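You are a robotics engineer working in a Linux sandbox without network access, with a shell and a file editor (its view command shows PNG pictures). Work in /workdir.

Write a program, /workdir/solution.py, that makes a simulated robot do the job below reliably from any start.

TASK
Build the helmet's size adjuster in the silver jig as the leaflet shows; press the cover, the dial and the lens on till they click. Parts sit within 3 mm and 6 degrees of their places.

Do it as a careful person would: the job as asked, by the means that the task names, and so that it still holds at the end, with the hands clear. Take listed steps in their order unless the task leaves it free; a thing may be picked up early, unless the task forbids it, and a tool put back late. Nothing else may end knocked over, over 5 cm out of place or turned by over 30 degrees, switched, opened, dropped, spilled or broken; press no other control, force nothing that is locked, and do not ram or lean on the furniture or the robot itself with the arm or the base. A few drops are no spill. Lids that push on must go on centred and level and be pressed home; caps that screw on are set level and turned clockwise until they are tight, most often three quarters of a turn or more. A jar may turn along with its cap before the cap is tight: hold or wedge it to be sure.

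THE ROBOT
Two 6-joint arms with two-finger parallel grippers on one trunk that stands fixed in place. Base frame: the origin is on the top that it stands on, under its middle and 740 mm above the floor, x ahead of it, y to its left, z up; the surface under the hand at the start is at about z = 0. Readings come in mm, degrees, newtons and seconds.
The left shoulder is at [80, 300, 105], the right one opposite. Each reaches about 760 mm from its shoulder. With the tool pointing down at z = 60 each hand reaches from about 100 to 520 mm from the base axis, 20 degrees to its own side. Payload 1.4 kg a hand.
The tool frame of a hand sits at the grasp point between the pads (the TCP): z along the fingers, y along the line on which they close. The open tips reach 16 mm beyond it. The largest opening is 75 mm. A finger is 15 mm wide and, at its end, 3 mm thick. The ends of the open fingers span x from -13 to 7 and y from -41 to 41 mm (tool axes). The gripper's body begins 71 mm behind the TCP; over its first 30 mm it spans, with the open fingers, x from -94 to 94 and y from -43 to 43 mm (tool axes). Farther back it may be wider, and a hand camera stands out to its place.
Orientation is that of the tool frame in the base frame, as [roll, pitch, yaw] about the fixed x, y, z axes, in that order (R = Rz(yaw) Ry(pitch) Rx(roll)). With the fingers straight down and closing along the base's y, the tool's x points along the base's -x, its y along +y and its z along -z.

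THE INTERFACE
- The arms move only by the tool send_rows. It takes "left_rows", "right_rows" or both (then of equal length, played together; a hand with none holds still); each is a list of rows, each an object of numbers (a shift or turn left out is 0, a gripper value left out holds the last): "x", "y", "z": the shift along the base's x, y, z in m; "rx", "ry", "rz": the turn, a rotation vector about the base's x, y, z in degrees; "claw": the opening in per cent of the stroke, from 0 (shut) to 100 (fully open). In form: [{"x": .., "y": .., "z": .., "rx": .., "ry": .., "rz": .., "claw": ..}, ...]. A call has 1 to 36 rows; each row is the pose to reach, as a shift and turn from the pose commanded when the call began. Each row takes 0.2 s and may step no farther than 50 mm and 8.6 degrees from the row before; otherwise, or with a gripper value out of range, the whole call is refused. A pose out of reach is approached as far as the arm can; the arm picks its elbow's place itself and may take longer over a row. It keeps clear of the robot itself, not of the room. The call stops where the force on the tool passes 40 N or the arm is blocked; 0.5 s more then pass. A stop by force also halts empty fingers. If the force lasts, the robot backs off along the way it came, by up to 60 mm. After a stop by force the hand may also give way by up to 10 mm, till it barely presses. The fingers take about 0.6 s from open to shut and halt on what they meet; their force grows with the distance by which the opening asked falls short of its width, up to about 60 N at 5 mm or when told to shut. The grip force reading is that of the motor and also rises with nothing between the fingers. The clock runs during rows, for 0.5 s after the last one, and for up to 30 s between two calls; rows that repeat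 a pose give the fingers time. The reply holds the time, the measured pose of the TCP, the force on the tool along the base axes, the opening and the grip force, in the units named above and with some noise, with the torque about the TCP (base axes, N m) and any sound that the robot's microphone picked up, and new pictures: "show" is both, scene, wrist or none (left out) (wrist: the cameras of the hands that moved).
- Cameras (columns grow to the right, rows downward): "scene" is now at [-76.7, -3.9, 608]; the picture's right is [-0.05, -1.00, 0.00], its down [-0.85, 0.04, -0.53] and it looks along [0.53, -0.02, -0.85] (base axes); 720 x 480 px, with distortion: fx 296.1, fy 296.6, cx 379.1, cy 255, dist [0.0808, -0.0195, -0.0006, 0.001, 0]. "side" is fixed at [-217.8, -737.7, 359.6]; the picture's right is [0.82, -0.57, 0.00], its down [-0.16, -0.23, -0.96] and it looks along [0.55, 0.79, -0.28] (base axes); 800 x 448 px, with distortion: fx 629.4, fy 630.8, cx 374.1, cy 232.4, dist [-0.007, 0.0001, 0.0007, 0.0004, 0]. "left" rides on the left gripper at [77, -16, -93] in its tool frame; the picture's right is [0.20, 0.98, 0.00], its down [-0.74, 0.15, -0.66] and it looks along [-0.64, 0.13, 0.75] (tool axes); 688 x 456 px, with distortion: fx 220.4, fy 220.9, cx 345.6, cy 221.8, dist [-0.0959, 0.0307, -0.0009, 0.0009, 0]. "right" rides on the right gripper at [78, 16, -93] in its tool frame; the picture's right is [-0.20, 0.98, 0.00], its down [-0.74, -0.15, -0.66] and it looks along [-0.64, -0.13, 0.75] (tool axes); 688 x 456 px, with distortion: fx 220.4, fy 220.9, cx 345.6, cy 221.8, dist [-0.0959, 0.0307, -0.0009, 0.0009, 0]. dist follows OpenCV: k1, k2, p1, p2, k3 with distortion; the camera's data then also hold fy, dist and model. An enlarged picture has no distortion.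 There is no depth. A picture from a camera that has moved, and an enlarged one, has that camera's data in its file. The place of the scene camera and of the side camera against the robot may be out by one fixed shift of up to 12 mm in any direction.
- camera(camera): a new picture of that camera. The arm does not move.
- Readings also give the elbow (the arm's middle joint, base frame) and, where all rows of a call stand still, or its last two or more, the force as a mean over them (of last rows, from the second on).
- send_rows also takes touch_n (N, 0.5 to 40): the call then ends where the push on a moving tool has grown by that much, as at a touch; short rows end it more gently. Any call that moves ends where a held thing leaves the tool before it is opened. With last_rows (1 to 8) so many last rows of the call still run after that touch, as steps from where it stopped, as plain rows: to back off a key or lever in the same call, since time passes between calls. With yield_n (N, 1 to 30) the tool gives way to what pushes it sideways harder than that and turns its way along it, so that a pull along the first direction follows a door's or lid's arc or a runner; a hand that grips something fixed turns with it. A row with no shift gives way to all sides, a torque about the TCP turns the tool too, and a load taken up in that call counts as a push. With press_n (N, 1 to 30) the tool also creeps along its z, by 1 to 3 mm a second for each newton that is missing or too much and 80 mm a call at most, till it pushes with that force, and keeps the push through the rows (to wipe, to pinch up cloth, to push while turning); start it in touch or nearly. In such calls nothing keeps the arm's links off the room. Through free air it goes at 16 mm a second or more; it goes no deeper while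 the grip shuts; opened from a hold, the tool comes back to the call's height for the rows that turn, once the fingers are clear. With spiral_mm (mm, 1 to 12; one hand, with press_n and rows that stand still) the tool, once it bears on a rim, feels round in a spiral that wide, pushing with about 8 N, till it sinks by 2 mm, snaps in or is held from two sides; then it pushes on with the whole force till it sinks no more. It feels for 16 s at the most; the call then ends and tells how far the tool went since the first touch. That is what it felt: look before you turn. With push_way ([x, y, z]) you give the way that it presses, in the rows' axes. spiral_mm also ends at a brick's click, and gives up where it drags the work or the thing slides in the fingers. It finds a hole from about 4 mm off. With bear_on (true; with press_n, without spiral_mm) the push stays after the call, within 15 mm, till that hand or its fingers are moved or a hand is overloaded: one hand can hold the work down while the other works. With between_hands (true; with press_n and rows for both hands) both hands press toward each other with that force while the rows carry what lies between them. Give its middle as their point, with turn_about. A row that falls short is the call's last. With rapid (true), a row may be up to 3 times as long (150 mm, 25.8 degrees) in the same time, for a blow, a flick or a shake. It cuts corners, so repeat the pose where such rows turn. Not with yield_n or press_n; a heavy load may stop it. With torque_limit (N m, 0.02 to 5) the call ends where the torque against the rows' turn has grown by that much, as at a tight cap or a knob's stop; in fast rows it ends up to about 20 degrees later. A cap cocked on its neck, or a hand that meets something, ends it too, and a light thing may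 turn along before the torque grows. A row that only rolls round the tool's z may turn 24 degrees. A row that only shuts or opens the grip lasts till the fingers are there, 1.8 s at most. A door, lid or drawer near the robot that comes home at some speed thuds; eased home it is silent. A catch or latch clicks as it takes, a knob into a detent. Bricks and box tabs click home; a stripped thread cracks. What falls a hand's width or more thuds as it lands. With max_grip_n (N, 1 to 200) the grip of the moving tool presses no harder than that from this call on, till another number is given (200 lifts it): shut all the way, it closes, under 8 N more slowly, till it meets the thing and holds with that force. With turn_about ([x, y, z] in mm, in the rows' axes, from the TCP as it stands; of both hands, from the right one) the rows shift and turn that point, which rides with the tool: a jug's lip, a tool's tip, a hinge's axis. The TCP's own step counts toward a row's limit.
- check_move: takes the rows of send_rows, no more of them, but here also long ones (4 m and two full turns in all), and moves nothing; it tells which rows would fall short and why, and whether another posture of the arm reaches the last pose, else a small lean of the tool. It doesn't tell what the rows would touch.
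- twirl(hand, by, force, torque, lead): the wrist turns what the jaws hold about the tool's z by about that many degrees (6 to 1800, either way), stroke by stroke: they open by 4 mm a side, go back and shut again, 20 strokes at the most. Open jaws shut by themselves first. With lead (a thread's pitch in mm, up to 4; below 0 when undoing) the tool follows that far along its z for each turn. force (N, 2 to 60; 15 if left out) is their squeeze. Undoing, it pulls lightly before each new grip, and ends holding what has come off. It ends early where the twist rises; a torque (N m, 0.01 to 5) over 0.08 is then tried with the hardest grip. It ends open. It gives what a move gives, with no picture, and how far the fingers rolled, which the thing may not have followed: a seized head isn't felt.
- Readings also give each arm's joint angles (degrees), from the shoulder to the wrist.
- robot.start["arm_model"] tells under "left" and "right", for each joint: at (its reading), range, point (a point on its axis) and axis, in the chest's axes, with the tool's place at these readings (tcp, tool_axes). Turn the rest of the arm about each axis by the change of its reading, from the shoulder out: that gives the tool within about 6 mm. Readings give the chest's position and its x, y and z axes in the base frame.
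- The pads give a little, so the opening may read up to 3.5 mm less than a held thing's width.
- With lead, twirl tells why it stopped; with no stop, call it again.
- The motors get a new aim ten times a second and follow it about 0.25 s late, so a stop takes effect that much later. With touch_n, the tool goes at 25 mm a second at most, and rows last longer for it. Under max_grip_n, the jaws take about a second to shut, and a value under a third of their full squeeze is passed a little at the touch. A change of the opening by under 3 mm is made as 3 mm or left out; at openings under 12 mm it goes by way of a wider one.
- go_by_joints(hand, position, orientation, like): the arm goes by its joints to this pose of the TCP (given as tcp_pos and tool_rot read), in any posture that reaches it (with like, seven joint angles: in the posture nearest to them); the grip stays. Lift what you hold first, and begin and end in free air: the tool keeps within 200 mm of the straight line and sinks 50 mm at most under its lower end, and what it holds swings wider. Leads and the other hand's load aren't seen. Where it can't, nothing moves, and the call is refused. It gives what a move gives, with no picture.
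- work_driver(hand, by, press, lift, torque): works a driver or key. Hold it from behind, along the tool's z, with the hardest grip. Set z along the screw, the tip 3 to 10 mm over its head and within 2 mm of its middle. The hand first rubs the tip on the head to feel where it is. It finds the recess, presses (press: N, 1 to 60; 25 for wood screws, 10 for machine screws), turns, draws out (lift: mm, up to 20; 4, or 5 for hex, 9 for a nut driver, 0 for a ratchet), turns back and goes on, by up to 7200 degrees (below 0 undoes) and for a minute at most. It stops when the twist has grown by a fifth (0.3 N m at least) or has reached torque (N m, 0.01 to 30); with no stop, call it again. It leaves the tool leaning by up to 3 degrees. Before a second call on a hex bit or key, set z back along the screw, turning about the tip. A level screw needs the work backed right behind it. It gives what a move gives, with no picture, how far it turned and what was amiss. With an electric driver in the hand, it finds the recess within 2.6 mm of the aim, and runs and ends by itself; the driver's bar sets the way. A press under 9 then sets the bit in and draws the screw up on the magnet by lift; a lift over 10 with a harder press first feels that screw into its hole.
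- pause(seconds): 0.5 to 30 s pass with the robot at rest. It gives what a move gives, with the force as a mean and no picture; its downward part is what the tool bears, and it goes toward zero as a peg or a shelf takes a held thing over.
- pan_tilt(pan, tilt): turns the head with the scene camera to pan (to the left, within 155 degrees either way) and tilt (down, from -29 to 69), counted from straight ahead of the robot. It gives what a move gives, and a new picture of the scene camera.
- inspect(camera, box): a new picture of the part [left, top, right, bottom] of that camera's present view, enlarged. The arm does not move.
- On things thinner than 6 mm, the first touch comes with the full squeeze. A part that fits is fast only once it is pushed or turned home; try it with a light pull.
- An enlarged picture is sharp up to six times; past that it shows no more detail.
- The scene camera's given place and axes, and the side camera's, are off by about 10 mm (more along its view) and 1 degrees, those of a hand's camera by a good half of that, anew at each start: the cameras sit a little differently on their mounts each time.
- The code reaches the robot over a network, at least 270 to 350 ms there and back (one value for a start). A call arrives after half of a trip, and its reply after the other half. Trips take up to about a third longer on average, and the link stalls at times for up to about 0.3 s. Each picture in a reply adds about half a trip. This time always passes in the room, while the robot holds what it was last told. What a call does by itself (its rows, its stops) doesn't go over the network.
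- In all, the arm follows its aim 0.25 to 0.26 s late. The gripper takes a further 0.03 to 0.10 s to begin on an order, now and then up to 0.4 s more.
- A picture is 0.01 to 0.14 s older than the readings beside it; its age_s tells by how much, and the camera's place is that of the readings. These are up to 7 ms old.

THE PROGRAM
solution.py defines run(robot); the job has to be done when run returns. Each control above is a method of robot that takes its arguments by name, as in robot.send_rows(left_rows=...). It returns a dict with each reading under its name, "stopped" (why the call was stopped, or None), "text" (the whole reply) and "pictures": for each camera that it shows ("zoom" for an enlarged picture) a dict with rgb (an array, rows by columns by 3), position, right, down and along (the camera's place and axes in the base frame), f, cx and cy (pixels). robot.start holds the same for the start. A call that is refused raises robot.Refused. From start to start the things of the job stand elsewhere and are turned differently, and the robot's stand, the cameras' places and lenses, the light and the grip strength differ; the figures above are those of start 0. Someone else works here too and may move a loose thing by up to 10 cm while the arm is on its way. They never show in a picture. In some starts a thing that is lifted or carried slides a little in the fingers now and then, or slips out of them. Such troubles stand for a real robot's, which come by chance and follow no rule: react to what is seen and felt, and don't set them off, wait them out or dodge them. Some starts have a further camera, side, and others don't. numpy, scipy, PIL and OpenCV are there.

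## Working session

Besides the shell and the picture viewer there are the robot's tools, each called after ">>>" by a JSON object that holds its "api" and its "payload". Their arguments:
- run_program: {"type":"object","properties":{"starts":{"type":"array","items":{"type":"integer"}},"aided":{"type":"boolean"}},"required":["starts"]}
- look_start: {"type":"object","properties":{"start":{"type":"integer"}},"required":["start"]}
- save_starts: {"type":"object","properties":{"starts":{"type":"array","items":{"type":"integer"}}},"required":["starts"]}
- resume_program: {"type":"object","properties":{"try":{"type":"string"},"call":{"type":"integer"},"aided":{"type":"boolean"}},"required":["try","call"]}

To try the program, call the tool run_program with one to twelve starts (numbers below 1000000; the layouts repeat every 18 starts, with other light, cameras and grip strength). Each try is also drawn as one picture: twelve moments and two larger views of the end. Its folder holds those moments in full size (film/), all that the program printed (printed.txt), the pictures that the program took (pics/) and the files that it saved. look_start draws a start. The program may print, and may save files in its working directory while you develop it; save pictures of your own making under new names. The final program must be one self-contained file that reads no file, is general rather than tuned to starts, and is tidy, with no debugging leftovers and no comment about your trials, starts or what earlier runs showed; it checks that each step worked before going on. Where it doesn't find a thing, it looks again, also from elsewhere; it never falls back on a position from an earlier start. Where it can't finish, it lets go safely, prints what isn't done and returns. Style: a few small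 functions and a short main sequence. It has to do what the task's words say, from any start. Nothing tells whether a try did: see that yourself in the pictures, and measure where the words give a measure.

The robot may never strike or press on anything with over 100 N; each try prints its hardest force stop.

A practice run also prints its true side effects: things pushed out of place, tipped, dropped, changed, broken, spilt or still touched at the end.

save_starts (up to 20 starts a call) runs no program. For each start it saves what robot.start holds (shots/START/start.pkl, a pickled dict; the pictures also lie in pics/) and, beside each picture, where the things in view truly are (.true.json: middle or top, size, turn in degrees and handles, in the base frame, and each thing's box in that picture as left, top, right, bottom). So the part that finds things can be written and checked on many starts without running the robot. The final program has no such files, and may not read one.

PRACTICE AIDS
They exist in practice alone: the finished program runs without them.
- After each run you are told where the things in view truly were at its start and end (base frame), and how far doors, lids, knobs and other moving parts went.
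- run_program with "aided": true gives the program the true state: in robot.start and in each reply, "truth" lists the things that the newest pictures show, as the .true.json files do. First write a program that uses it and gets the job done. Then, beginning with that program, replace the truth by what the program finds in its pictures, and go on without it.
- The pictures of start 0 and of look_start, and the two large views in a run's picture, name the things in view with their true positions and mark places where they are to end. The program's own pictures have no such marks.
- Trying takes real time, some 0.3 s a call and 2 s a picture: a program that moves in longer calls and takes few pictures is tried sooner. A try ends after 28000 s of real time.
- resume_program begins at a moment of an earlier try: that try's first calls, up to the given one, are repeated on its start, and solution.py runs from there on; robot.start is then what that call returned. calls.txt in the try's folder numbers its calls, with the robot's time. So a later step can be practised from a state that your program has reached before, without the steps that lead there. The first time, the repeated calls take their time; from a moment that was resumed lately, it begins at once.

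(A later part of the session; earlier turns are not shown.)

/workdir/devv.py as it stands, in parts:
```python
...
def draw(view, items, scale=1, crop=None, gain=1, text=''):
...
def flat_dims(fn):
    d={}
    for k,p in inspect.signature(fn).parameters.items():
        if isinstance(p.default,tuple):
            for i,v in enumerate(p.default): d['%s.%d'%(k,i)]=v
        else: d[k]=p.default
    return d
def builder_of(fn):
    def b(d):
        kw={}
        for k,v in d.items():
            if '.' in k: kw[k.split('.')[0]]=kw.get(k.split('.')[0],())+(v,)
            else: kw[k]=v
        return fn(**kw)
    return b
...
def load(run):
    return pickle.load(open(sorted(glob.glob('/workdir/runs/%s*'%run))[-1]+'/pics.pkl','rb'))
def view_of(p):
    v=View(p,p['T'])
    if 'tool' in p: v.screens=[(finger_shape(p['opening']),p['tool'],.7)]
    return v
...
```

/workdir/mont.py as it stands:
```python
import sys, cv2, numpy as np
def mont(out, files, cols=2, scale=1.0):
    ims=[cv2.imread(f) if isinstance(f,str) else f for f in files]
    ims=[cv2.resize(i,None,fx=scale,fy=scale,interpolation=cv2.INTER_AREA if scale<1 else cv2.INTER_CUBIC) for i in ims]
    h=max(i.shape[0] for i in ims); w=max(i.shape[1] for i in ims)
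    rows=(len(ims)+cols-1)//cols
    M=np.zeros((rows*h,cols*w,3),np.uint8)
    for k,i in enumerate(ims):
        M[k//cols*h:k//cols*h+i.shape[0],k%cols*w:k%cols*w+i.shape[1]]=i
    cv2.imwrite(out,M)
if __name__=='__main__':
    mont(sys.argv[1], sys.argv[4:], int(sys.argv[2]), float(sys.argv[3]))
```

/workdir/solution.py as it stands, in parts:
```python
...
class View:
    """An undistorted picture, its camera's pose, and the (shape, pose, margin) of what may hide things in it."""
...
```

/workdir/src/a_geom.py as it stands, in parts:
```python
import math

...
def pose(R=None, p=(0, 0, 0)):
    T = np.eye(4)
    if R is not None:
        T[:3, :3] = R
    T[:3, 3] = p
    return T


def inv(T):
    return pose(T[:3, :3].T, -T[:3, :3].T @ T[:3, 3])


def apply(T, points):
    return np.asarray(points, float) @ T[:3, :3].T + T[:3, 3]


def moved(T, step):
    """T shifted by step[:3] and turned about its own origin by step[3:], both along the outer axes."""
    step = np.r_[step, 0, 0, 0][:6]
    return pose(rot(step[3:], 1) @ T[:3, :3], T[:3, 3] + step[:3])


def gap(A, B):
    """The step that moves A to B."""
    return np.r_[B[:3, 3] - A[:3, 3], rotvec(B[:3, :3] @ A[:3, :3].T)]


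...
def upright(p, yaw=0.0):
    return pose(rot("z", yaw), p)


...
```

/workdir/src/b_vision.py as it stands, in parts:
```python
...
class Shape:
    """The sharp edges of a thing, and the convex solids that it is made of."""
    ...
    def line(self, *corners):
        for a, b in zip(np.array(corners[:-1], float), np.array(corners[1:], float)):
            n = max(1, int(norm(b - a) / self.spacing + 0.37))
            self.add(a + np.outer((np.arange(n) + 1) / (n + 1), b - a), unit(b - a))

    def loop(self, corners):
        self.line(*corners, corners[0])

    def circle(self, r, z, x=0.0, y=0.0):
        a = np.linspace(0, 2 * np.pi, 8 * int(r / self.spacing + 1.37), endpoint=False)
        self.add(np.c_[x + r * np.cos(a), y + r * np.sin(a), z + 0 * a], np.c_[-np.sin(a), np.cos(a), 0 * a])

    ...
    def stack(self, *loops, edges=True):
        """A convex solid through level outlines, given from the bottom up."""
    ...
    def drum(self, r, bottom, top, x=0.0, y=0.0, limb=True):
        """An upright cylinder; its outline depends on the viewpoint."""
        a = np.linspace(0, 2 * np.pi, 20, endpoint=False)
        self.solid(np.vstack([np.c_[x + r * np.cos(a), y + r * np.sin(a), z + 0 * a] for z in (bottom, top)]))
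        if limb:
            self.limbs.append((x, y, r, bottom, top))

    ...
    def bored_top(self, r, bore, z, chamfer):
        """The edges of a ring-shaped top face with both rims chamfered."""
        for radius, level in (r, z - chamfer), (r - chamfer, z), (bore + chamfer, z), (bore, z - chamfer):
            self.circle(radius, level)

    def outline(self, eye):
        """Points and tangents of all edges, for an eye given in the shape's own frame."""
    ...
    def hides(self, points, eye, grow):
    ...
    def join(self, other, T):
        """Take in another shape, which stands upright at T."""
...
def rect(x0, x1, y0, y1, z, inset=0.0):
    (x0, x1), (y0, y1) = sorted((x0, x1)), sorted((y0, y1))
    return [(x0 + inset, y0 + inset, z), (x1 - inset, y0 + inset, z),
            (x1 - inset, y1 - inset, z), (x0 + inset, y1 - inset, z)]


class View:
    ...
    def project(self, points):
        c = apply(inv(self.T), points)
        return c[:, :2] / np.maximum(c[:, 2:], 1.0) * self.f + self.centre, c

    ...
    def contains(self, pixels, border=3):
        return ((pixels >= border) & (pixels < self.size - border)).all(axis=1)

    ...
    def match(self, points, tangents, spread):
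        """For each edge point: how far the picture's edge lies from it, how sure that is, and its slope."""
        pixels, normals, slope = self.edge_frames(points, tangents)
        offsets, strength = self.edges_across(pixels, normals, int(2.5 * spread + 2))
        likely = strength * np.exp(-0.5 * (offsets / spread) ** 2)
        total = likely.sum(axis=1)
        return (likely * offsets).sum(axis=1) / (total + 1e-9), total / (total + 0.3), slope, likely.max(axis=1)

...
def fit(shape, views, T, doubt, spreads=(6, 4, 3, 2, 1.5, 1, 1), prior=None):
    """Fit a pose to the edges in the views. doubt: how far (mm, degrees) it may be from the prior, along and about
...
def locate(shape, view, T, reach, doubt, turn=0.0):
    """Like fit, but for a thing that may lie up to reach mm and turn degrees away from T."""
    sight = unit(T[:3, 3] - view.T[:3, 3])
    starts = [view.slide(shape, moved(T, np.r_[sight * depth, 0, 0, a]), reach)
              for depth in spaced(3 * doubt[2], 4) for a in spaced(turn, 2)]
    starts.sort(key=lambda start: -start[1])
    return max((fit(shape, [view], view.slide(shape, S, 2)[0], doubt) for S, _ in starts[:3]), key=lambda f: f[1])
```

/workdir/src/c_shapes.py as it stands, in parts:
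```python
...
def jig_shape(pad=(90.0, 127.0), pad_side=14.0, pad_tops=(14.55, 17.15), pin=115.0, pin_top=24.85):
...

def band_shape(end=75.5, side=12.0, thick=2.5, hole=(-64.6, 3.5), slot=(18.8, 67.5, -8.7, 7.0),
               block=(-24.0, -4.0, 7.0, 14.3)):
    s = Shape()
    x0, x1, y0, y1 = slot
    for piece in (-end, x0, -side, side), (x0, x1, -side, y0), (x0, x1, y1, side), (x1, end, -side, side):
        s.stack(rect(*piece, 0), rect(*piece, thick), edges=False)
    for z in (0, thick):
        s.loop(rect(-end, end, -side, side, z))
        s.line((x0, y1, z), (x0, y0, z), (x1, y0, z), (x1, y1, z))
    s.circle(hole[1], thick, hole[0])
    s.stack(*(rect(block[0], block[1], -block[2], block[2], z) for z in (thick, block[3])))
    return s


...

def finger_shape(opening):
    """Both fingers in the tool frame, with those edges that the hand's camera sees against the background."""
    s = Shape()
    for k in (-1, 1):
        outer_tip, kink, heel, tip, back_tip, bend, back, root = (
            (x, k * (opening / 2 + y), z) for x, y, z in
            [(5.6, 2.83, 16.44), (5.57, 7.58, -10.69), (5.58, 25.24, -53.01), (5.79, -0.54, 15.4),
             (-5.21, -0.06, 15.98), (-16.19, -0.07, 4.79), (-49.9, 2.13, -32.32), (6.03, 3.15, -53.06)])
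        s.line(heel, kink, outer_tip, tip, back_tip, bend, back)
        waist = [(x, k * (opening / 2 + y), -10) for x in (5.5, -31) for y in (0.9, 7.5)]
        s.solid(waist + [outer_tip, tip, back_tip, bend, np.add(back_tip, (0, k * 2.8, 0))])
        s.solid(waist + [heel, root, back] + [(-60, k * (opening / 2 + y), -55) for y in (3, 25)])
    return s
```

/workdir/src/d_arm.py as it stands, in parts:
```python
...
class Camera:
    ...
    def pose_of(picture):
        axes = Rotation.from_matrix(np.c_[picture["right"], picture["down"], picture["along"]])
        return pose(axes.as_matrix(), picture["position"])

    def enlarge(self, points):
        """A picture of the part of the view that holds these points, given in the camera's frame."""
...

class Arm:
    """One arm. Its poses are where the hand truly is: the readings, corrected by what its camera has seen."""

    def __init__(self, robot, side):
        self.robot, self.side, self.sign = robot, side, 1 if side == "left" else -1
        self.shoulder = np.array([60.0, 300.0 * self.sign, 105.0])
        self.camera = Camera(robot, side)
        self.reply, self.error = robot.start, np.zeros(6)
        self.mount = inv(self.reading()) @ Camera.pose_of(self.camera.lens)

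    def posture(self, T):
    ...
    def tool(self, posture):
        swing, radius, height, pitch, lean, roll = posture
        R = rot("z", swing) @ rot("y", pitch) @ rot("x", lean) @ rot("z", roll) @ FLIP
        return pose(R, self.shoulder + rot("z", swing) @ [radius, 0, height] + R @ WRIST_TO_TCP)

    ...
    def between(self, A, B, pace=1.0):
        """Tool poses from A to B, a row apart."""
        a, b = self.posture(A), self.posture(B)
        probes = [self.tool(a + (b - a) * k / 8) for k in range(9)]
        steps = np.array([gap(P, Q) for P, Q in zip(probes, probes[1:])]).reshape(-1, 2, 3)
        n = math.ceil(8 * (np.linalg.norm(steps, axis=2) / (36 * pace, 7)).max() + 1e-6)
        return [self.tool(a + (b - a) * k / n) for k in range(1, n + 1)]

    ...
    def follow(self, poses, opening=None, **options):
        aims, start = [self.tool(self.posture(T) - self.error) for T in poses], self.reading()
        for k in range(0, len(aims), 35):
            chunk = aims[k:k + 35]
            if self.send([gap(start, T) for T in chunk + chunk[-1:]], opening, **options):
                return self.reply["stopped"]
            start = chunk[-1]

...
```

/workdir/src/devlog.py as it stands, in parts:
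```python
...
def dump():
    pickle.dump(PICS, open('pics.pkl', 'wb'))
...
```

View /workdir/v/a.png

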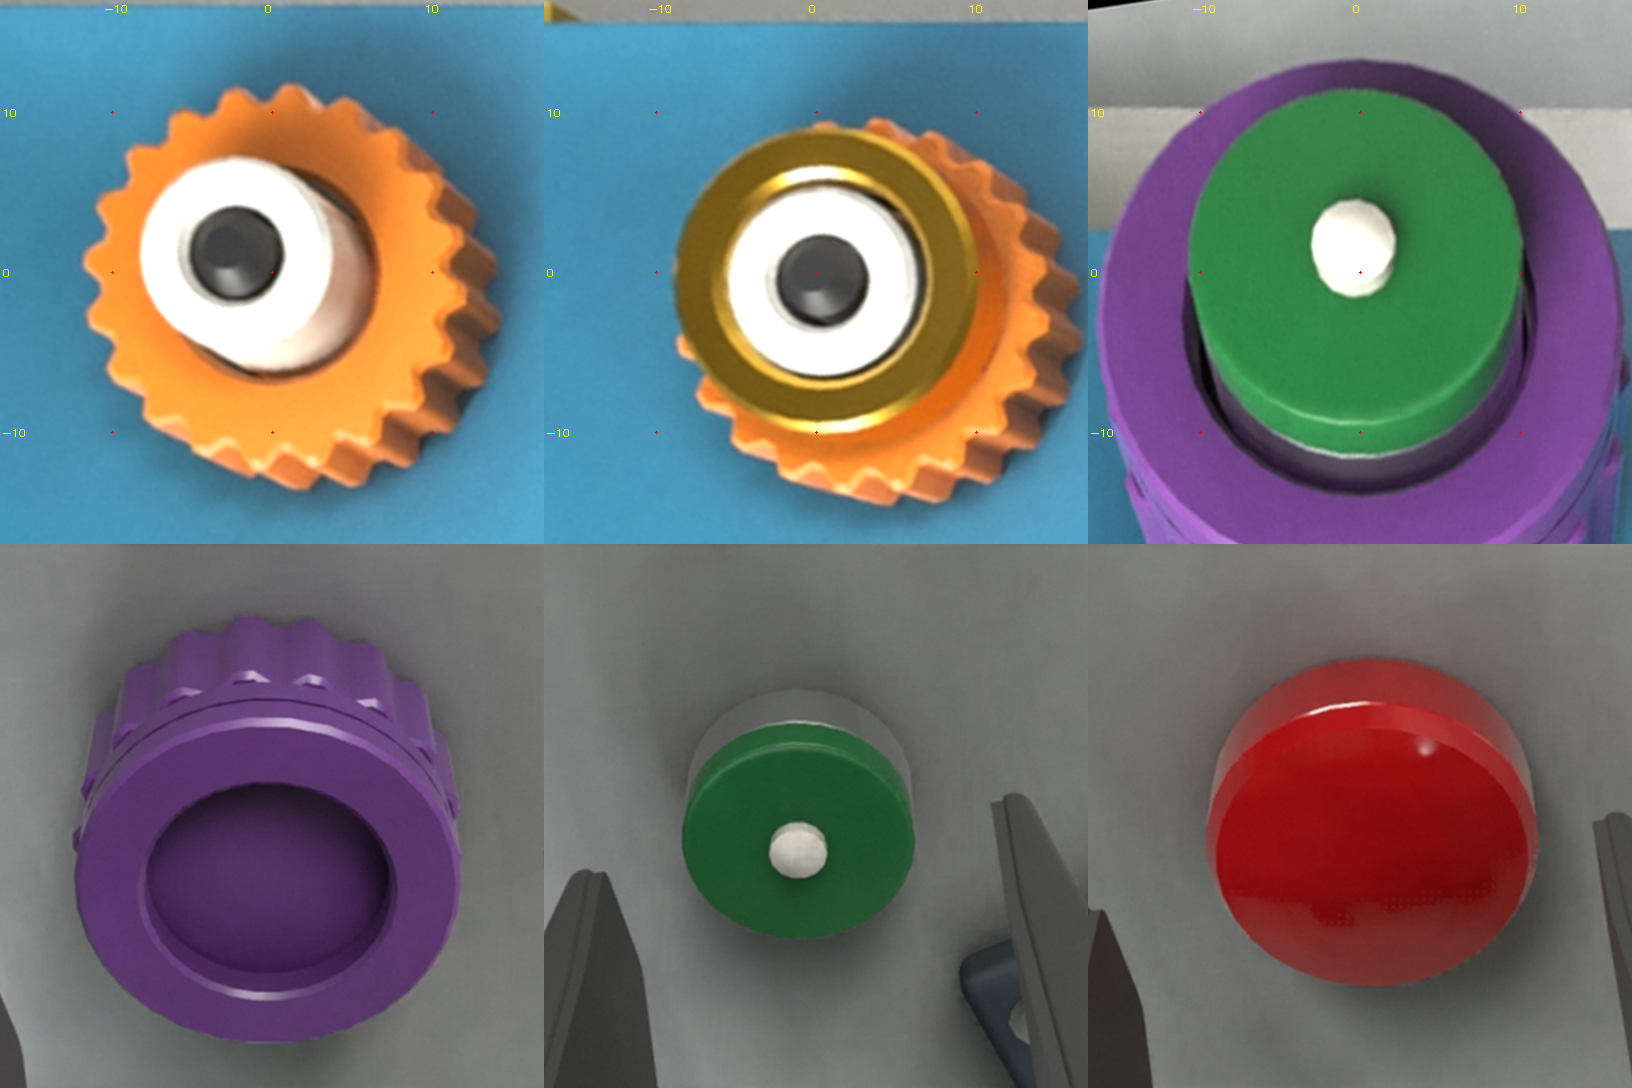

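```bash
cd /workdir && python3 - <<'EOF'
s=open('src/c_shapes.py').read()
a=s.index('def band_shape'); b=s.index('def finger_shape')
s=s[:a]+'''def band_shape(end=75.5, side=11.8, thick=2.5, hole=(-64.0, 3.4), slot=(18.5, 68.5, 8.7),
               block=(-23.5, -4.6, 6.5, 14.0)):
    s = Shape()
    x0, x1, y = slot
    for piece in (-end, x0, -side, side), (x0, x1, -side, -y), (x0, x1, y, side), (x1, end, -side, side):
        s.stack(rect(*piece, 0), rect(*piece, thick), edges=False)
    for z in (0, thick):
        s.loop(rect(-end, end, -side, side, z))
        s.line((x0, y, z), (x0, -y, z), (x1, -y, z), (x1, y, z))
    s.circle(hole[1], thick, hole[0])
    s.stack(*(rect(block[0], block[1], -block[2], block[2], z) for z in (thick, block[3])))
    return s


def cover_shape(end=38.0, side=19.3, under=7.0, top=9.8, hole=6.4, tab=(24.0, 19.3)):
    s = Shape()
    s.stack(rect(-end, end, -side, side, under), rect(-end, end, -side, side, top))
    s.circle(hole, top)
    for k in (-1, 1):
        s.stack(*(rect(-tab[0], tab[0], k * 16.6, k * tab[1], z) for z in (0, under)))
    return s


def pinion_shape(r=5.8, bore=2.9, top=23.0, chamfer=0.5):
    s = Shape(0.5)
    s.drum(6.8, 0, 6.5, limb=False)
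    s.drum(r, 8, top - chamfer - 0.1)
    s.bored_top(r, bore, top, chamfer)
    return s


def ring_shape(root=10.7, tip=12.1, bore=6.3, top=7.0, chamfer=0.5, foot=0.4):
    s = Shape(0.5)
    s.drum(11.4, 1.5, top - 1.5, limb=False)
    a, r = np.radians(np.arange(0, 360, 9)), np.tile([root, tip], 20)
    for z in foot, top - chamfer:
        s.loop(list(np.c_[r * np.cos(a), r * np.sin(a), z + 0 * a]))
    s.circle(bore + chamfer, top)
    s.circle(bore, top - chamfer)
    return s


def spacer_shape(r=9.5, bore=6.25, top=5.0, chamfer=0.5, foot=0.4):
    s = Shape(0.5)
    s.drum(r, foot, top - chamfer - 0.1)
    s.circle(r, foot)
    s.bored_top(r, bore, top, chamfer)
    return s


def dial_shape(r=17.0, recess=10.9, top=19.0, chamfer=0.6):
    s = Shape(0.7)
    s.drum(17.7, 0, 12, limb=False)
    s.drum(r, 13, top - chamfer - 0.1)
    s.bored_top(r, recess, top, chamfer)
    return s


def board_shape(r=10.3, cell=5.2, top=8.2, lamp=(2.5, 9.5), foot=0.2):
    s = Shape(0.5)
    s.drum(r, foot, top)
    s.drum(lamp[0], top, lamp[1], limb=False)
    for z in foot, cell, top:
        s.circle(r, z)
    s.circle(*lamp)
    return s


def lens_shape(r=14.4, wall=9.0, crown=(13.3, 11.0), foot=0.1):
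    s = Shape(0.7)
    s.drum(r, foot, wall)
    for radius, z in (r, foot), (r, wall), crown:
        s.circle(radius, z)
    return s


'''+s[b:]
open('src/c_shapes.py','w').write(s)
EOF
cat > gb.py <<'EOF'
exec(open('/workdir/devv.py').read())
P=load('007')
FN=dict(jig=jig_shape,housing=housing_shape,band=band_shape,pinion=pinion_shape,cover=cover_shape,ring=ring_shape,spacer=spacer_shape,dial=dial_shape,board=board_shape,lens=lens_shape)
FREE=dict(jig=[],housing='end side inner floor wall post'.split(),band='side thick hole.0 hole.1 slot.0 slot.1 slot.2 block.0 block.1 block.2 block.3'.split(),
 pinion='r bore'.split(),cover='end side under hole tab.0 tab.1'.split(),ring='root tip bore foot'.split(),spacer='r bore foot'.split(),dial='r recess'.split(),board='r cell lamp.0 lamp.1 foot'.split(),lens='r wall crown.0 crown.1'.split())
order=[('housing','housing',0,12,0),('bandL','band',-51,14.55,0),('bandR','band',51,17.15,180),('pinion','pinion',0,15,0),('cover','cover',0,16,0),('ring','ring',0,26,0),('spacer','spacer',0,33,0),('dial','dial',0,26.5,0),('board','board',0,42,0),('lens','lens',0,45.7,0)]
D={k:flat_dims(f) for k,f in FN.items()}; D0={k:dict(v) for k,v in D.items()}
Z={o[0]:o[3] for o in order}
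def build(): return {k:builder_of(FN[k])(D[k]) for k in FN}
S=build()
# stations: dict(views, T(pose of jig), stage)
ST=[]; OFF={}
for k,o in enumerate(order):
    for j in range(4):
        i=14*k+6+2*j; ST.append(dict(views=[view_of(P[i]),view_of(P[i+1])],T=P[i]['J'],stage=k,idx=i+1))
    for m in order[:k+1]: OFF[k,m[0]]=np.array([m[2],0.,m[4]])
def seat(k,name):
    o=OFF[k,name]; return upright([o[0],o[1],Z[name]],o[2])
def items(st):
    if 'solo' in st: return [(st['solo'],st['solo'],np.eye(4))]
    return [('jig','jig',np.eye(4))]+[(m[0],m[1],seat(st['stage'],m[0])) for m in order[:st['stage']+1]]
# init stations with jig only + parts as screens, then ring yaw
for st in ST:
    base=jig_shape()
    for n,kind,T in items(st)[1:]: base.join(S[kind],T)
    st['T'],sh=locate(base,st['views'][0],st['T'],4,(3,3,1.3,1,1,1))
for k in (5,6):
    sc=[]
    for a in range(0,18,2):
        OFF[k,'ring'][2]=a; sc.append(sum(fit(S['ring'],[st['views'][1]],st['T']@seat(k,'ring'),(.5,.5,.3,.1,.1,.01),(3,2,1))[1] for st in ST if st['stage']==k))
    OFF[k,'ring'][2]=2*np.argmax(sc); print(np.array(sc))
for k,o in enumerate(order):
    for j in (0,1):
        v=view_of(P[14*k+j]); T,sh=locate(S[o[1]],v,P[14*k+j]['P'],3,(2,2,2,1,1,5),9 if o[1]=='ring' else 0)
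        ST.append(dict(views=[v],T=T,solo=o[1],idx=14*k+j+1))
for st in ST: st['T0']=st['T']
ix={}
def I(key,n=1):
    if key not in ix: ix[key]=np.arange(n)+sum(len(v) for v in ix.values())
    return ix[key]
for k in FN: I(('d',k),len(FREE[k]))
for n in Z: I(('z',n))
for key in OFF: I(('o',key),3)
for i in range(len(ST)): I(('s',i),6)
N=sum(len(v) for v in ix.values()); OFF0={k:v.copy() for k,v in OFF.items()}
for it,sp in enumerate((3,3,2,2,2,1.5,1.5,1.5,1,1,1,1,1,1)):
    S=build(); ALT={k:[builder_of(FN[k])(dict(D[k],**{f:D[k][f]+1e-3})) for f in FREE[k]] for k in FN}
    H=np.zeros((N,N)); b=np.zeros(N); SH={}
    def prior(i,r,s): H[i,i]+=1/np.square(s); b[i]+=r/np.square(s)
    for k in FN: prior(I(('d',k)),np.array([D0[k][f]-D[k][f] for f in FREE[k]]),1.0)
    for n in Z: prior(I(('z',n)),0,.001 if n=='housing' else 1.)
    for key in OFF: prior(I(('o',key)),OFF0[key]-OFF[key],np.array([1,1,2.]))
    for i,st in enumerate(ST):
        prior(I(('s',i)),gap(st['T'],st['T0']),np.array([5,5,5,1.5,1.5,5])); its=items(st)
        for vi,v in enumerate(st['views']):
            if it%2==0: st['vis%d'%vi]={}
            for n,kind,Tl in its:
                T=st['T']@Tl; eye=apply(inv(T),v.T[:3,3]); Q,Tn=S[kind].outline(eye)
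                keep=st['vis%d'%vi].get((n,len(Q)))
                if keep is None:
                    keep=np.flatnonzero(v.contains(v.project(apply(T,Q))[0]))
                    for o,pl,g in [(S[k2],st['T']@T2,-.08) for _,k2,T2 in its]+v.screens:
                        if len(keep): keep=keep[~o.hides(apply(inv(pl)@T,Q[keep]),apply(inv(pl),v.T[:3,3]),g)]
                    st['vis%d'%vi][n,len(Q)]=keep
                if len(keep)<5: continue
                W=apply(T,Q[keep]); off,w,slope,best=v.match(W,Tn[keep]@T[:3,:3].T,sp*(1.5 if vi and sp>1 else 1)); w=w/sp**2
                SH.setdefault(n,[]).append(best.mean())
                cols=[slope,np.radians(np.cross(W-st['T'][:3,3],slope))]; idx=[I(('s',i))]
                for a in ALT[kind]:
                    Q2=a.outline(eye)[0]
                    cols.append((((Q2-Q)[keep]/1e-3@T[:3,:3].T)*slope).sum(1)[:,None] if Q2.shape==Q.shape else np.zeros((len(keep),1)))
                idx.append(I(('d',kind)))
                if n!='jig' and 'solo' not in st:
                    sl=slope@st['T'][:3,:3]; cols+=[sl[:,2:],sl[:,:2],(np.radians(np.cross(W-T[:3,3],slope))@st['T'][:3,2])[:,None]]; idx+=[I(('z',n)),I(('o',(st['stage'],n)))]
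                J=np.hstack(cols); idx=np.concatenate(idx).astype(int)
                H[np.ix_(idx,idx)]+=J.T@(J*w[:,None]); b[idx]+=J.T@(w*off)
    x=np.linalg.solve(H,b)*1.3
    for k in FN:
        for f,j in zip(FREE[k],I(('d',k))): D[k][f]+=x[j]
    for n in Z: Z[n]+=x[I(('z',n))][0]
    for key in OFF: OFF[key]+=x[I(('o',key))]
    for i,st in enumerate(ST): st['T']=moved(st['T'],x[I(('s',i))])
for k in FN: print(k,'  '.join('%s=%.2f'%(f,D[k][f]) for f in FREE[k]))
print({n:round(z,2) for n,z in Z.items()}); print({n:round(float(np.mean(s)),2) for n,s in SH.items()})
for k,o in enumerate(order): print(o[0],OFF[k,o[0]],OFF[9,o[0]])
S=build(); ims=[]
for st in ST:
    if st['idx'] in [int(a) for a in sys.argv[1:]]:
        v=st['views'][-1]; its=items(st); v.screens+=[(S[k],st['T']@T,-.08) for _,k,T in its]
        ims.append(draw(v,[(S[k],st['T']@T) for _,k,T in its],gain=1.3))
mont('v/a.png',ims,3,.8)
EOF
time python3 gb.py 16 30 51 65 79 93 107 121 135 58 114 128
```

```text
[1.27 1.75 2.3  1.53 1.15 1.   1.07 1.1  1.12]
[1.05 1.19 1.35 1.07 1.03 1.01 1.03 0.99 1.  ]
jig 
housing end=37.97  side=16.11  inner=12.67  floor=2.46  wall=10.77  post=25.98
band side=11.96  thick=-0.00  hole.0=-64.62  hole.1=3.60  slot.0=18.38  slot.1=68.59  slot.2=8.57  block.0=-22.84  block.1=-3.75  block.2=5.85  block.3=11.66
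pinion r=5.85  bore=2.92
cover end=37.90  side=19.38  under=7.47  hole=6.61  tab.0=25.20  tab.1=19.00
ring root=10.83  tip=12.40  bore=6.35  foot=0.56
spacer r=9.51  bore=6.34  foot=0.48
dial r=17.22  recess=10.98
board r=10.39  cell=4.96  lamp.0=2.54  lamp.1=9.71  foot=-1.13
lens r=14.51  wall=7.35  crown.0=13.45  crown.1=9.77
{'housing': np.float64(12.01), 'bandL': np.float64(17.17), 'bandR': np.float64(19.66), 'pinion': np.float64(14.78), 'cover': np.float64(15.95), 'ring': np.float64(25.87), 'spacer': np.float64(32.82), 'dial': np.float64(26.92), 'board': np.float64(42.93), 'lens': np.float64(46.38)}
{'jig': 0.75, 'housing': 0.57, 'bandL': 0.73, 'bandR': 0.81, 'pinion': 0.72, 'cover': 0.83, 'ring': 0.74, 'spacer': 0.7, 'dial': 0.7, 'board': 0.83, 'lens': 0.78, 'band': 0.72}
housing [-0.34  0.03 -0.24] [-0.06 -0.08  0.25]
bandL [-51.05  -0.88  -0.06] [-49.75  -0.79  -0.12]
bandR [ 51.37  -0.91 180.  ] [ 51.18  -0.91 179.97]
pinion [-0.05 -0.51 -0.  ] [0. 0. 0.]
cover [-0.14  0.34  0.08] [ 0.22 -0.15  0.31]
ring [0.14 0.25 3.78] [0. 0. 0.]
spacer [ 0.17 -0.81  0.  ] [0. 0. 0.]
dial [-0.5  -0.32 -0.  ] [ 0.26 -0.12  0.  ]
board [-0.4  0.9  0. ] [0. 0. 0.]
lens [ 0.28 -0.13 -0.  ] [ 0.28 -0.13 -0.  ]
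real	0m59.828s
user	1m0.221s
sys	0m0.788s
```

View /workdir/v/a.png

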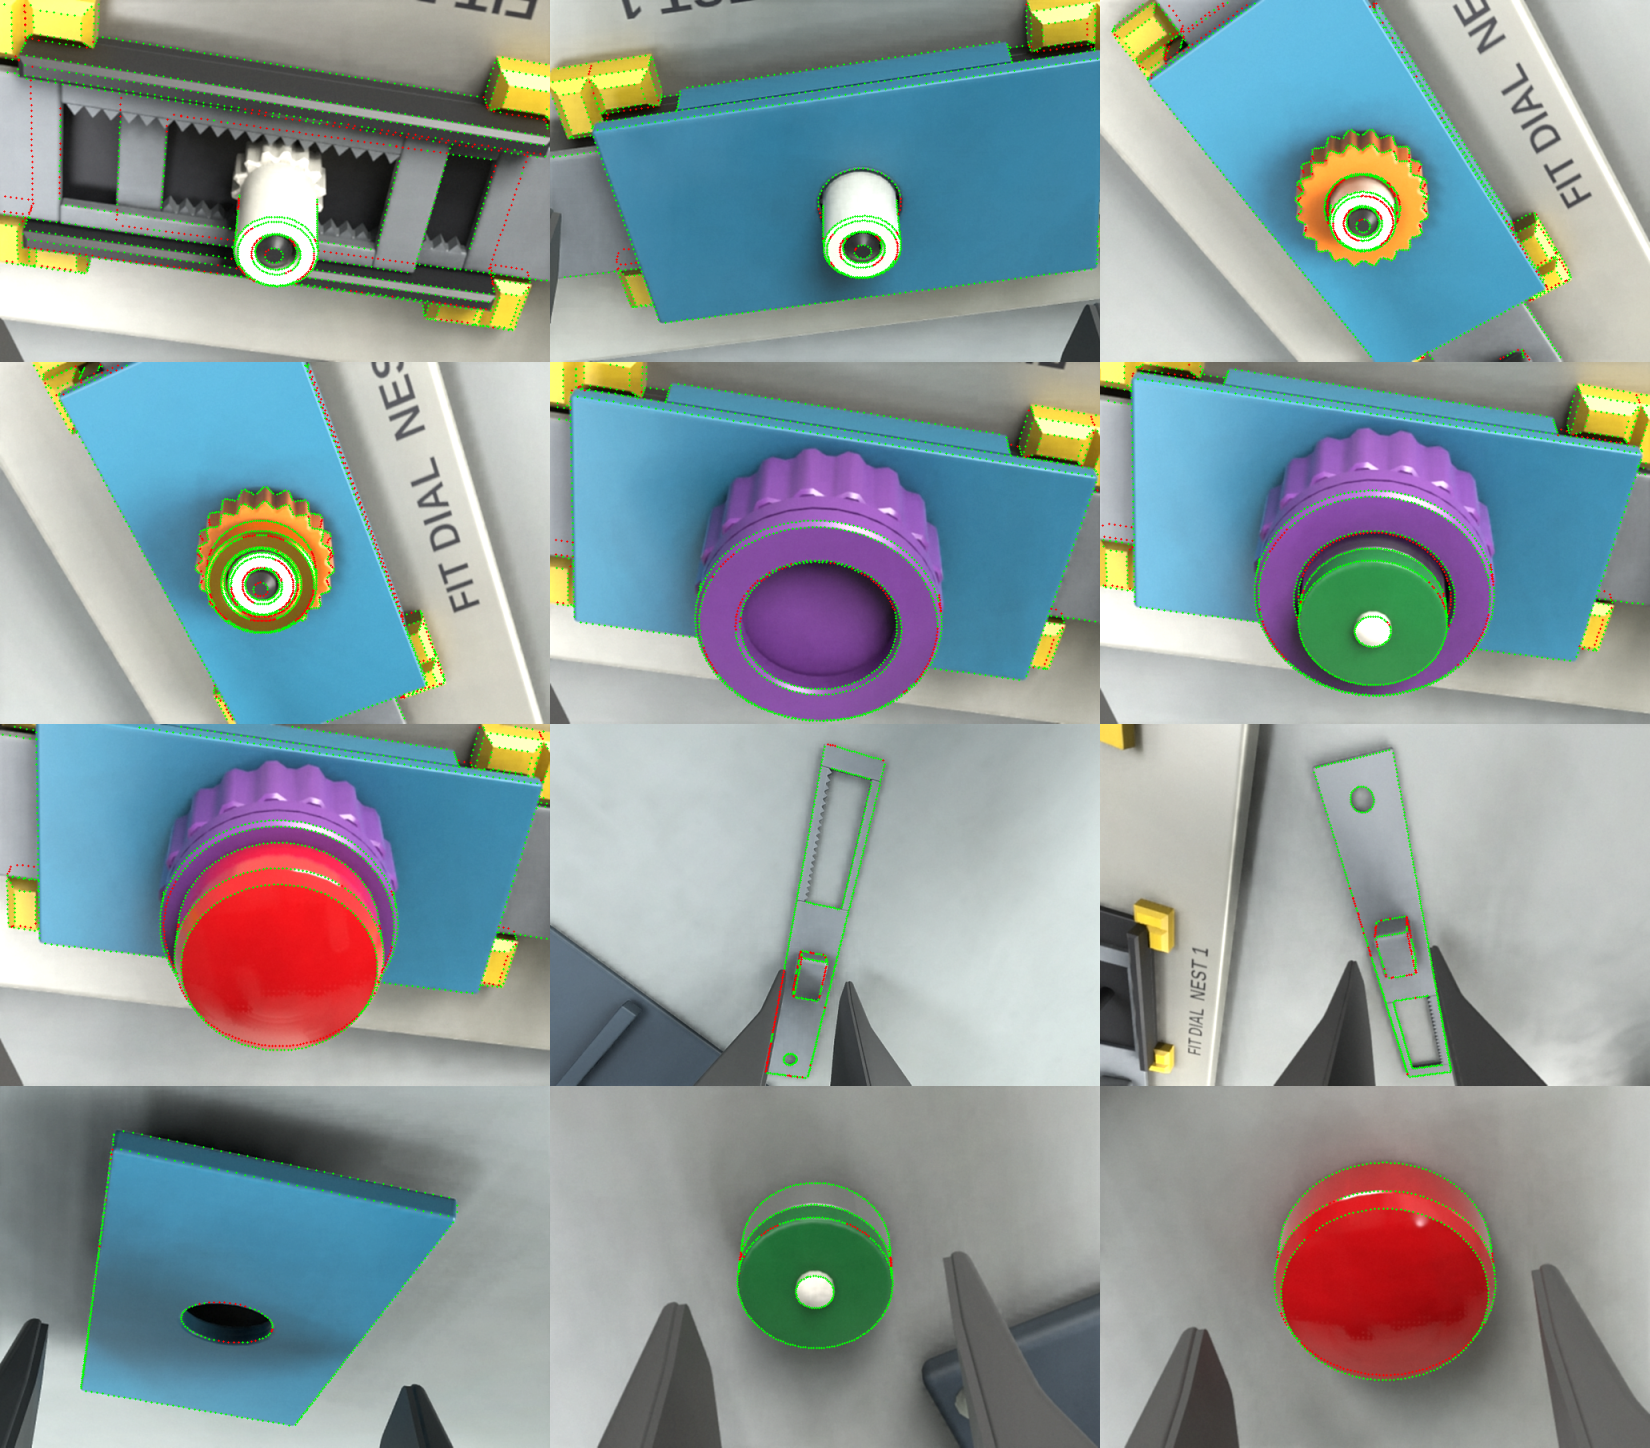

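```bash
cd /workdir && python3 - <<'EOF'
import re
s=open('src/c_shapes.py').read()
def sig(name,new):
    global s
    s=re.sub(r'def %s\(.*?\):\n'%name,'def %s(%s):\n'%(name,new),s,count=1,flags=re.S)
sig('housing_shape','end=38.0, side=16.1, inner=12.67, floor=2.46, wall=10.77, chamfer=1.0, post=26.0')
sig('band_shape','end=75.5, side=11.9, thick=2.5, hole=(-64.6, 3.6), slot=(18.4, 68.6, 8.6),\n               block=(-23.2, -3.9, 6.2, 14.2)')
sig('cover_shape','end=37.9, side=19.38, under=7.45, top=9.8, hole=6.6, tab=(25.2, 19.0)')
sig('pinion_shape','r=5.85, bore=2.92, top=23.3, chamfer=0.5')
sig('ring_shape','root=10.83, tip=12.4, bore=6.35, top=7.0, chamfer=0.5, foot=0.55')
sig('spacer_shape','r=9.5, bore=6.35, top=5.0, chamfer=0.5, foot=0.5')
sig('dial_shape','r=17.22, recess=10.98, top=19.0, chamfer=0.6')
sig('board_shape','r=10.39, cell=6.05, top=9.3, lamp=(2.54, 10.8), foot=0.1')
sig('lens_shape','r=14.5, wall=7.8, crown=(13.45, 10.25), foot=0.55')
s=s.replace('''    s.drum(r, foot, wall)
''','''    s.drum(r, foot, wall)
    s.drum(crown[0] - 3, wall, 11.0, limb=False)
''')
open('src/c_shapes.py','w').write(s)
g=open('gb.py').read()
g=g.replace("'side thick hole.0","'side hole.0").replace("('pinion','pinion',0,15,0),('cover','cover',0,16,0),('ring','ring',0,26,0),('spacer','spacer',0,33,0),('dial','dial',0,26.5,0),('board','board',0,42,0),('lens','lens',0,45.7,0)","('pinion','pinion',0,14.5,0),('cover','cover',0,15.95,0),('ring','ring',0,25.8,0),('spacer','spacer',0,32.8,0),('dial','dial',0,26.9,0),('board','board',0,41.85,0),('lens','lens',0,45.9,0)")
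g=g.replace("(3,3,2,2,2,1.5,1.5,1.5,1,1,1,1,1,1)","(2,2,1.5,1.5,1,1,1,1,1,1,.8,.8)")
open('gb.py','w').write(g)
EOF
python3 gb.py 16 30 21 23 37 39 | tail -22
```

```text
jig 
housing end=37.93  side=16.10  inner=12.67  floor=2.68  wall=10.76  post=25.99
band side=11.86  hole.0=-64.73  hole.1=3.60  slot.0=18.37  slot.1=68.63  slot.2=8.61  block.0=-22.80  block.1=-3.73  block.2=6.01  block.3=14.08
pinion r=5.84  bore=2.93
cover end=37.90  side=19.38  under=7.50  hole=6.61  tab.0=25.21  tab.1=19.01
ring root=10.82  tip=12.40  bore=6.35  foot=0.54
spacer r=9.50  bore=6.35  foot=0.50
dial r=17.22  recess=10.97
board r=10.40  cell=6.10  lamp.0=2.53  lamp.1=10.83  foot=0.03
lens r=14.50  wall=7.75  crown.0=13.45  crown.1=10.23
{'housing': np.float64(12.01), 'bandL': np.float64(14.72), 'bandR': np.float64(17.3), 'pinion': np.float64(14.47), 'cover': np.float64(15.93), 'ring': np.float64(25.87), 'spacer': np.float64(32.83), 'dial': np.float64(26.9), 'board': np.float64(41.8), 'lens': np.float64(45.91)}
{'jig': 0.72, 'housing': 0.57, 'bandL': 0.6, 'bandR': 0.58, 'pinion': 0.68, 'cover': 0.78, 'ring': 0.69, 'spacer': 0.67, 'dial': 0.65, 'board': 0.8, 'lens': 0.77, 'band': 0.64}
housing [-0.34  0.03 -0.24] [-0.05 -0.    0.37]
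bandL [-51.06  -0.71  -0.15] [-49.81  -0.73  -0.1 ]
bandR [ 51.41  -0.86 180.02] [ 51.07  -1.   180.16]
pinion [-0.05 -0.49  0.  ] [0. 0. 0.]
cover [-0.14  0.35  0.08] [ 0.22 -0.15  0.3 ]
ring [0.13 0.25 3.78] [0. 0. 0.]
spacer [ 0.17 -0.82  0.  ] [0. 0. 0.]
dial [-0.5 -0.3  0. ] [ 0.28 -0.11  0.  ]
board [-0.4   0.92  0.  ] [0. 0. 0.]
lens [ 0.3  -0.13 -0.  ] [ 0.3  -0.13 -0.  ]
```

```bash
cd /workdir && sed -i 's/hole=(-64.6, 3.6)/hole=(-64.7, 3.6)/; s/block=(-23.2, -3.9, 6.2, 14.2)/block=(-22.9, -3.8, 6.05, 14.1)/; s/floor=2.46/floor=2.5/' src/c_shapes.py
python3 - <<'EOF'
s=open('/workdir/src/d_arm.py').read()
s=s.replace('''

class Arm:''','''
    def panorama(self):
        """One sharp picture of the whole bench, pieced together from enlarged ones."""
        f, left, top, width, height = 950.0, -1.02, -0.44, 0.68, 0.48
        whole = {"rgb": np.zeros((int(2 * height * f), int(3 * width * f), 3), np.uint8),
                 "f": f, "cx": -left * f, "cy": -top * f}
        for u, v in itertools.product(left + width * np.array([0, 2, 1]), (top, top + height)):
            tile = self.enlarge(np.array(rect(u - 0.02, u + width + 0.02, v - 0.01, v + height + 0.01, 1)))
            k = f / tile["f"]
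            shift = np.array([[k, 0, whole["cx"] - k * tile["cx"]], [0, k, whole["cy"] - k * tile["cy"]]])
            cv2.warpAffine(tile["rgb"], shift, whole["rgb"].shape[1::-1], whole["rgb"], cv2.INTER_CUBIC,
                           cv2.BORDER_TRANSPARENT)
        return View(whole, self.pose_of(tile))


class Arm:''')
open('/workdir/src/d_arm.py','w').write(s)
s=open('/workdir/src/a_geom.py').read()
open('/workdir/src/a_geom.py','w').write(s.replace('import math','import itertools\nimport math',1))
EOF
cat > exp6.py <<'EOF'
def run(robot):
    t0 = time.time()
    r = robot.pan_tilt(pan=0, tilt=60)
    cam = Camera(robot, 'scene')
    keep(cam.panorama(), 'start', whole=r['pictures']['scene'])
    for s in ('left', 'right'):
        a = Arm(robot, s)
        a.follow(a.between(a.pose(), a.tool([110 * a.sign, 280, 200, 0, 0, 0])))
    v = cam.panorama()
    keep(v, 'parked', whole=robot.camera(camera='scene')['pictures']['scene'])
    cv2.imwrite('pano.jpg', v.rgb[:, :, ::-1])
    dump(); print(round(time.time() - t0), list(r.keys()) if False else '')
EOF
cat src/[a-d]_*.py src/devlog.py exp6.py > solution.py
```

```text
(no output)
```

>>> {"api": "run_program", "payload": {"starts": [18,19,20]}}

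```text
start 18: the program ran to its end; ended at 19 s after 16 calls; force stops 0; side effects: none; picture: runs/008_start18/film.png
truly, at the start (base frame, mm): adjuster housing middle [345.0, 199.0, 13.0], turned 91.0 degrees; toothed band middle [251.0, 63.0, 7.0], turned -122.0 degrees; toothed band middle [241.0, 295.0, 14.0], turned 41.0 degrees; pinion middle [449.0, 28.0, 12.0], turned -58.0 degrees; ratchet ring middle [396.0, -274.0, 10.0], turned -101.0 degrees; brass spacer middle [405.0, -380.0, 17.0], turned -90.0 degrees; lamp board middle [434.0, -124.0, 5.0], turned 56.0 degrees; adjuster cover middle [184.0, 300.0, 5.0], turned 14.0 degrees; ribbed dial middle [224.0, -299.0, 10.0], turned 139.0 degrees; lamp lens middle [519.0, -299.0, 6.0], turned 172.0 degrees; leaflet middle [640.0, -38.0, 133.0], turned -101.0 degrees
truly, at the end (base frame, mm): adjuster housing middle [345.0, 199.0, 13.0], turned 91.0 degrees; toothed band middle [251.0, 63.0, 7.0], turned -122.0 degrees; toothed band middle [241.0, 295.0, 14.0], turned 41.0 degrees; pinion middle [449.0, 28.0, 12.0], turned -58.0 degrees; ratchet ring middle [396.0, -274.0, 10.0], turned -101.0 degrees; brass spacer middle [405.0, -380.0, 17.0], turned -90.0 degrees; lamp board middle [434.0, -124.0, 5.0], turned 56.0 degrees; adjuster cover middle [184.0, 300.0, 5.0], turned 14.0 degrees; ribbed dial middle [224.0, -299.0, 10.0], turned 139.0 degrees; lamp lens middle [519.0, -299.0, 6.0], turned 172.0 degrees
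20

start 19: the program ran to its end; ended at 17 s after 16 calls; force stops 0; side effects: none; picture: runs/008_start19/film.png
truly, at the start (base frame, mm): adjuster housing middle [462.0, 68.0, 13.0], turned -89.0 degrees; toothed band middle [268.0, 406.0, 7.0], turned 136.0 degrees; toothed band middle [215.0, 250.0, 7.0], turned 146.0 degrees; pinion middle [276.0, -56.0, 12.0], turned 160.0 degrees; ratchet ring middle [402.0, -233.0, 10.0], turned -91.0 degrees; brass spacer middle [405.0, -330.0, 17.0], turned -90.0 degrees; lamp board middle [142.0, -152.0, 5.0], turned -148.0 degrees; adjuster cover middle [585.0, 257.0, 5.0], turned 144.0 degrees; ribbed dial middle [460.0, -166.0, 10.0], turned -58.0 degrees; lamp lens middle [475.0, -234.0, 6.0], turned -58.0 degrees; leaflet middle [625.0, -61.0, 133.0], turned -86.0 degrees
truly, at the end (base frame, mm): adjuster housing middle [462.0, 68.0, 13.0], turned -89.0 degrees; toothed band middle [268.0, 406.0, 7.0], turned 136.0 degrees; toothed band middle [215.0, 250.0, 7.0], turned 146.0 degrees; pinion middle [276.0, -56.0, 12.0], turned 160.0 degrees; ratchet ring middle [402.0, -233.0, 10.0], turned -91.0 degrees; brass spacer middle [405.0, -330.0, 17.0], turned -90.0 degrees; lamp board middle [142.0, -152.0, 5.0], turned -148.0 degrees; adjuster cover middle [585.0, 257.0, 5.0], turned 144.0 degrees; ribbed dial middle [460.0, -166.0, 10.0], turned -58.0 degrees; lamp lens middle [475.0, -234.0, 6.0], turned -58.0 degrees
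21

start 20: the program ran to its end; ended at 19 s after 16 calls; force stops 0; side effects: none; picture: runs/008_start20/film.png
truly, at the start (base frame, mm): adjuster housing middle [451.0, 122.0, 13.0], turned 73.0 degrees; toothed band middle [416.0, 341.0, 11.0], turned -164.0 degrees; toothed band middle [162.0, 407.0, 7.0], turned -138.0 degrees; pinion middle [420.0, -70.0, 12.0], turned -129.0 degrees; ratchet ring middle [407.0, -180.0, 10.0], turned -94.0 degrees; brass spacer middle [405.0, -280.0, 17.0], turned -90.0 degrees; lamp board middle [225.0, -91.0, 5.0], turned 4.0 degrees; adjuster cover middle [157.0, 479.0, 5.0], turned -92.0 degrees; ribbed dial middle [212.0, 98.0, 10.0], turned -41.0 degrees; lamp lens middle [272.0, -126.0, 6.0], turned -172.0 degrees; leaflet middle [634.0, 78.0, 133.0], turned -88.0 degrees
truly, at the end (base frame, mm): adjuster housing middle [451.0, 122.0, 13.0], turned 73.0 degrees; toothed band middle [416.0, 341.0, 11.0], turned -164.0 degrees; toothed band middle [162.0, 407.0, 7.0], turned -138.0 degrees; pinion middle [420.0, -70.0, 12.0], turned -129.0 degrees; ratchet ring middle [407.0, -180.0, 10.0], turned -94.0 degrees; brass spacer middle [405.0, -280.0, 17.0], turned -90.0 degrees; lamp board middle [225.0, -91.0, 5.0], turned 4.0 degrees; adjuster cover middle [157.0, 479.0, 5.0], turned -92.0 degrees; ribbed dial middle [212.0, 98.0, 10.0], turned -41.0 degrees; lamp lens middle [272.0, -126.0, 6.0], turned -172.0 degrees
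21
```

```bash
ls /workdir/runs
```

```text
002_start0
003_start12
004_start12
005_start12
006_start12
007_start12
008_start18
008_start19
008_start20
```

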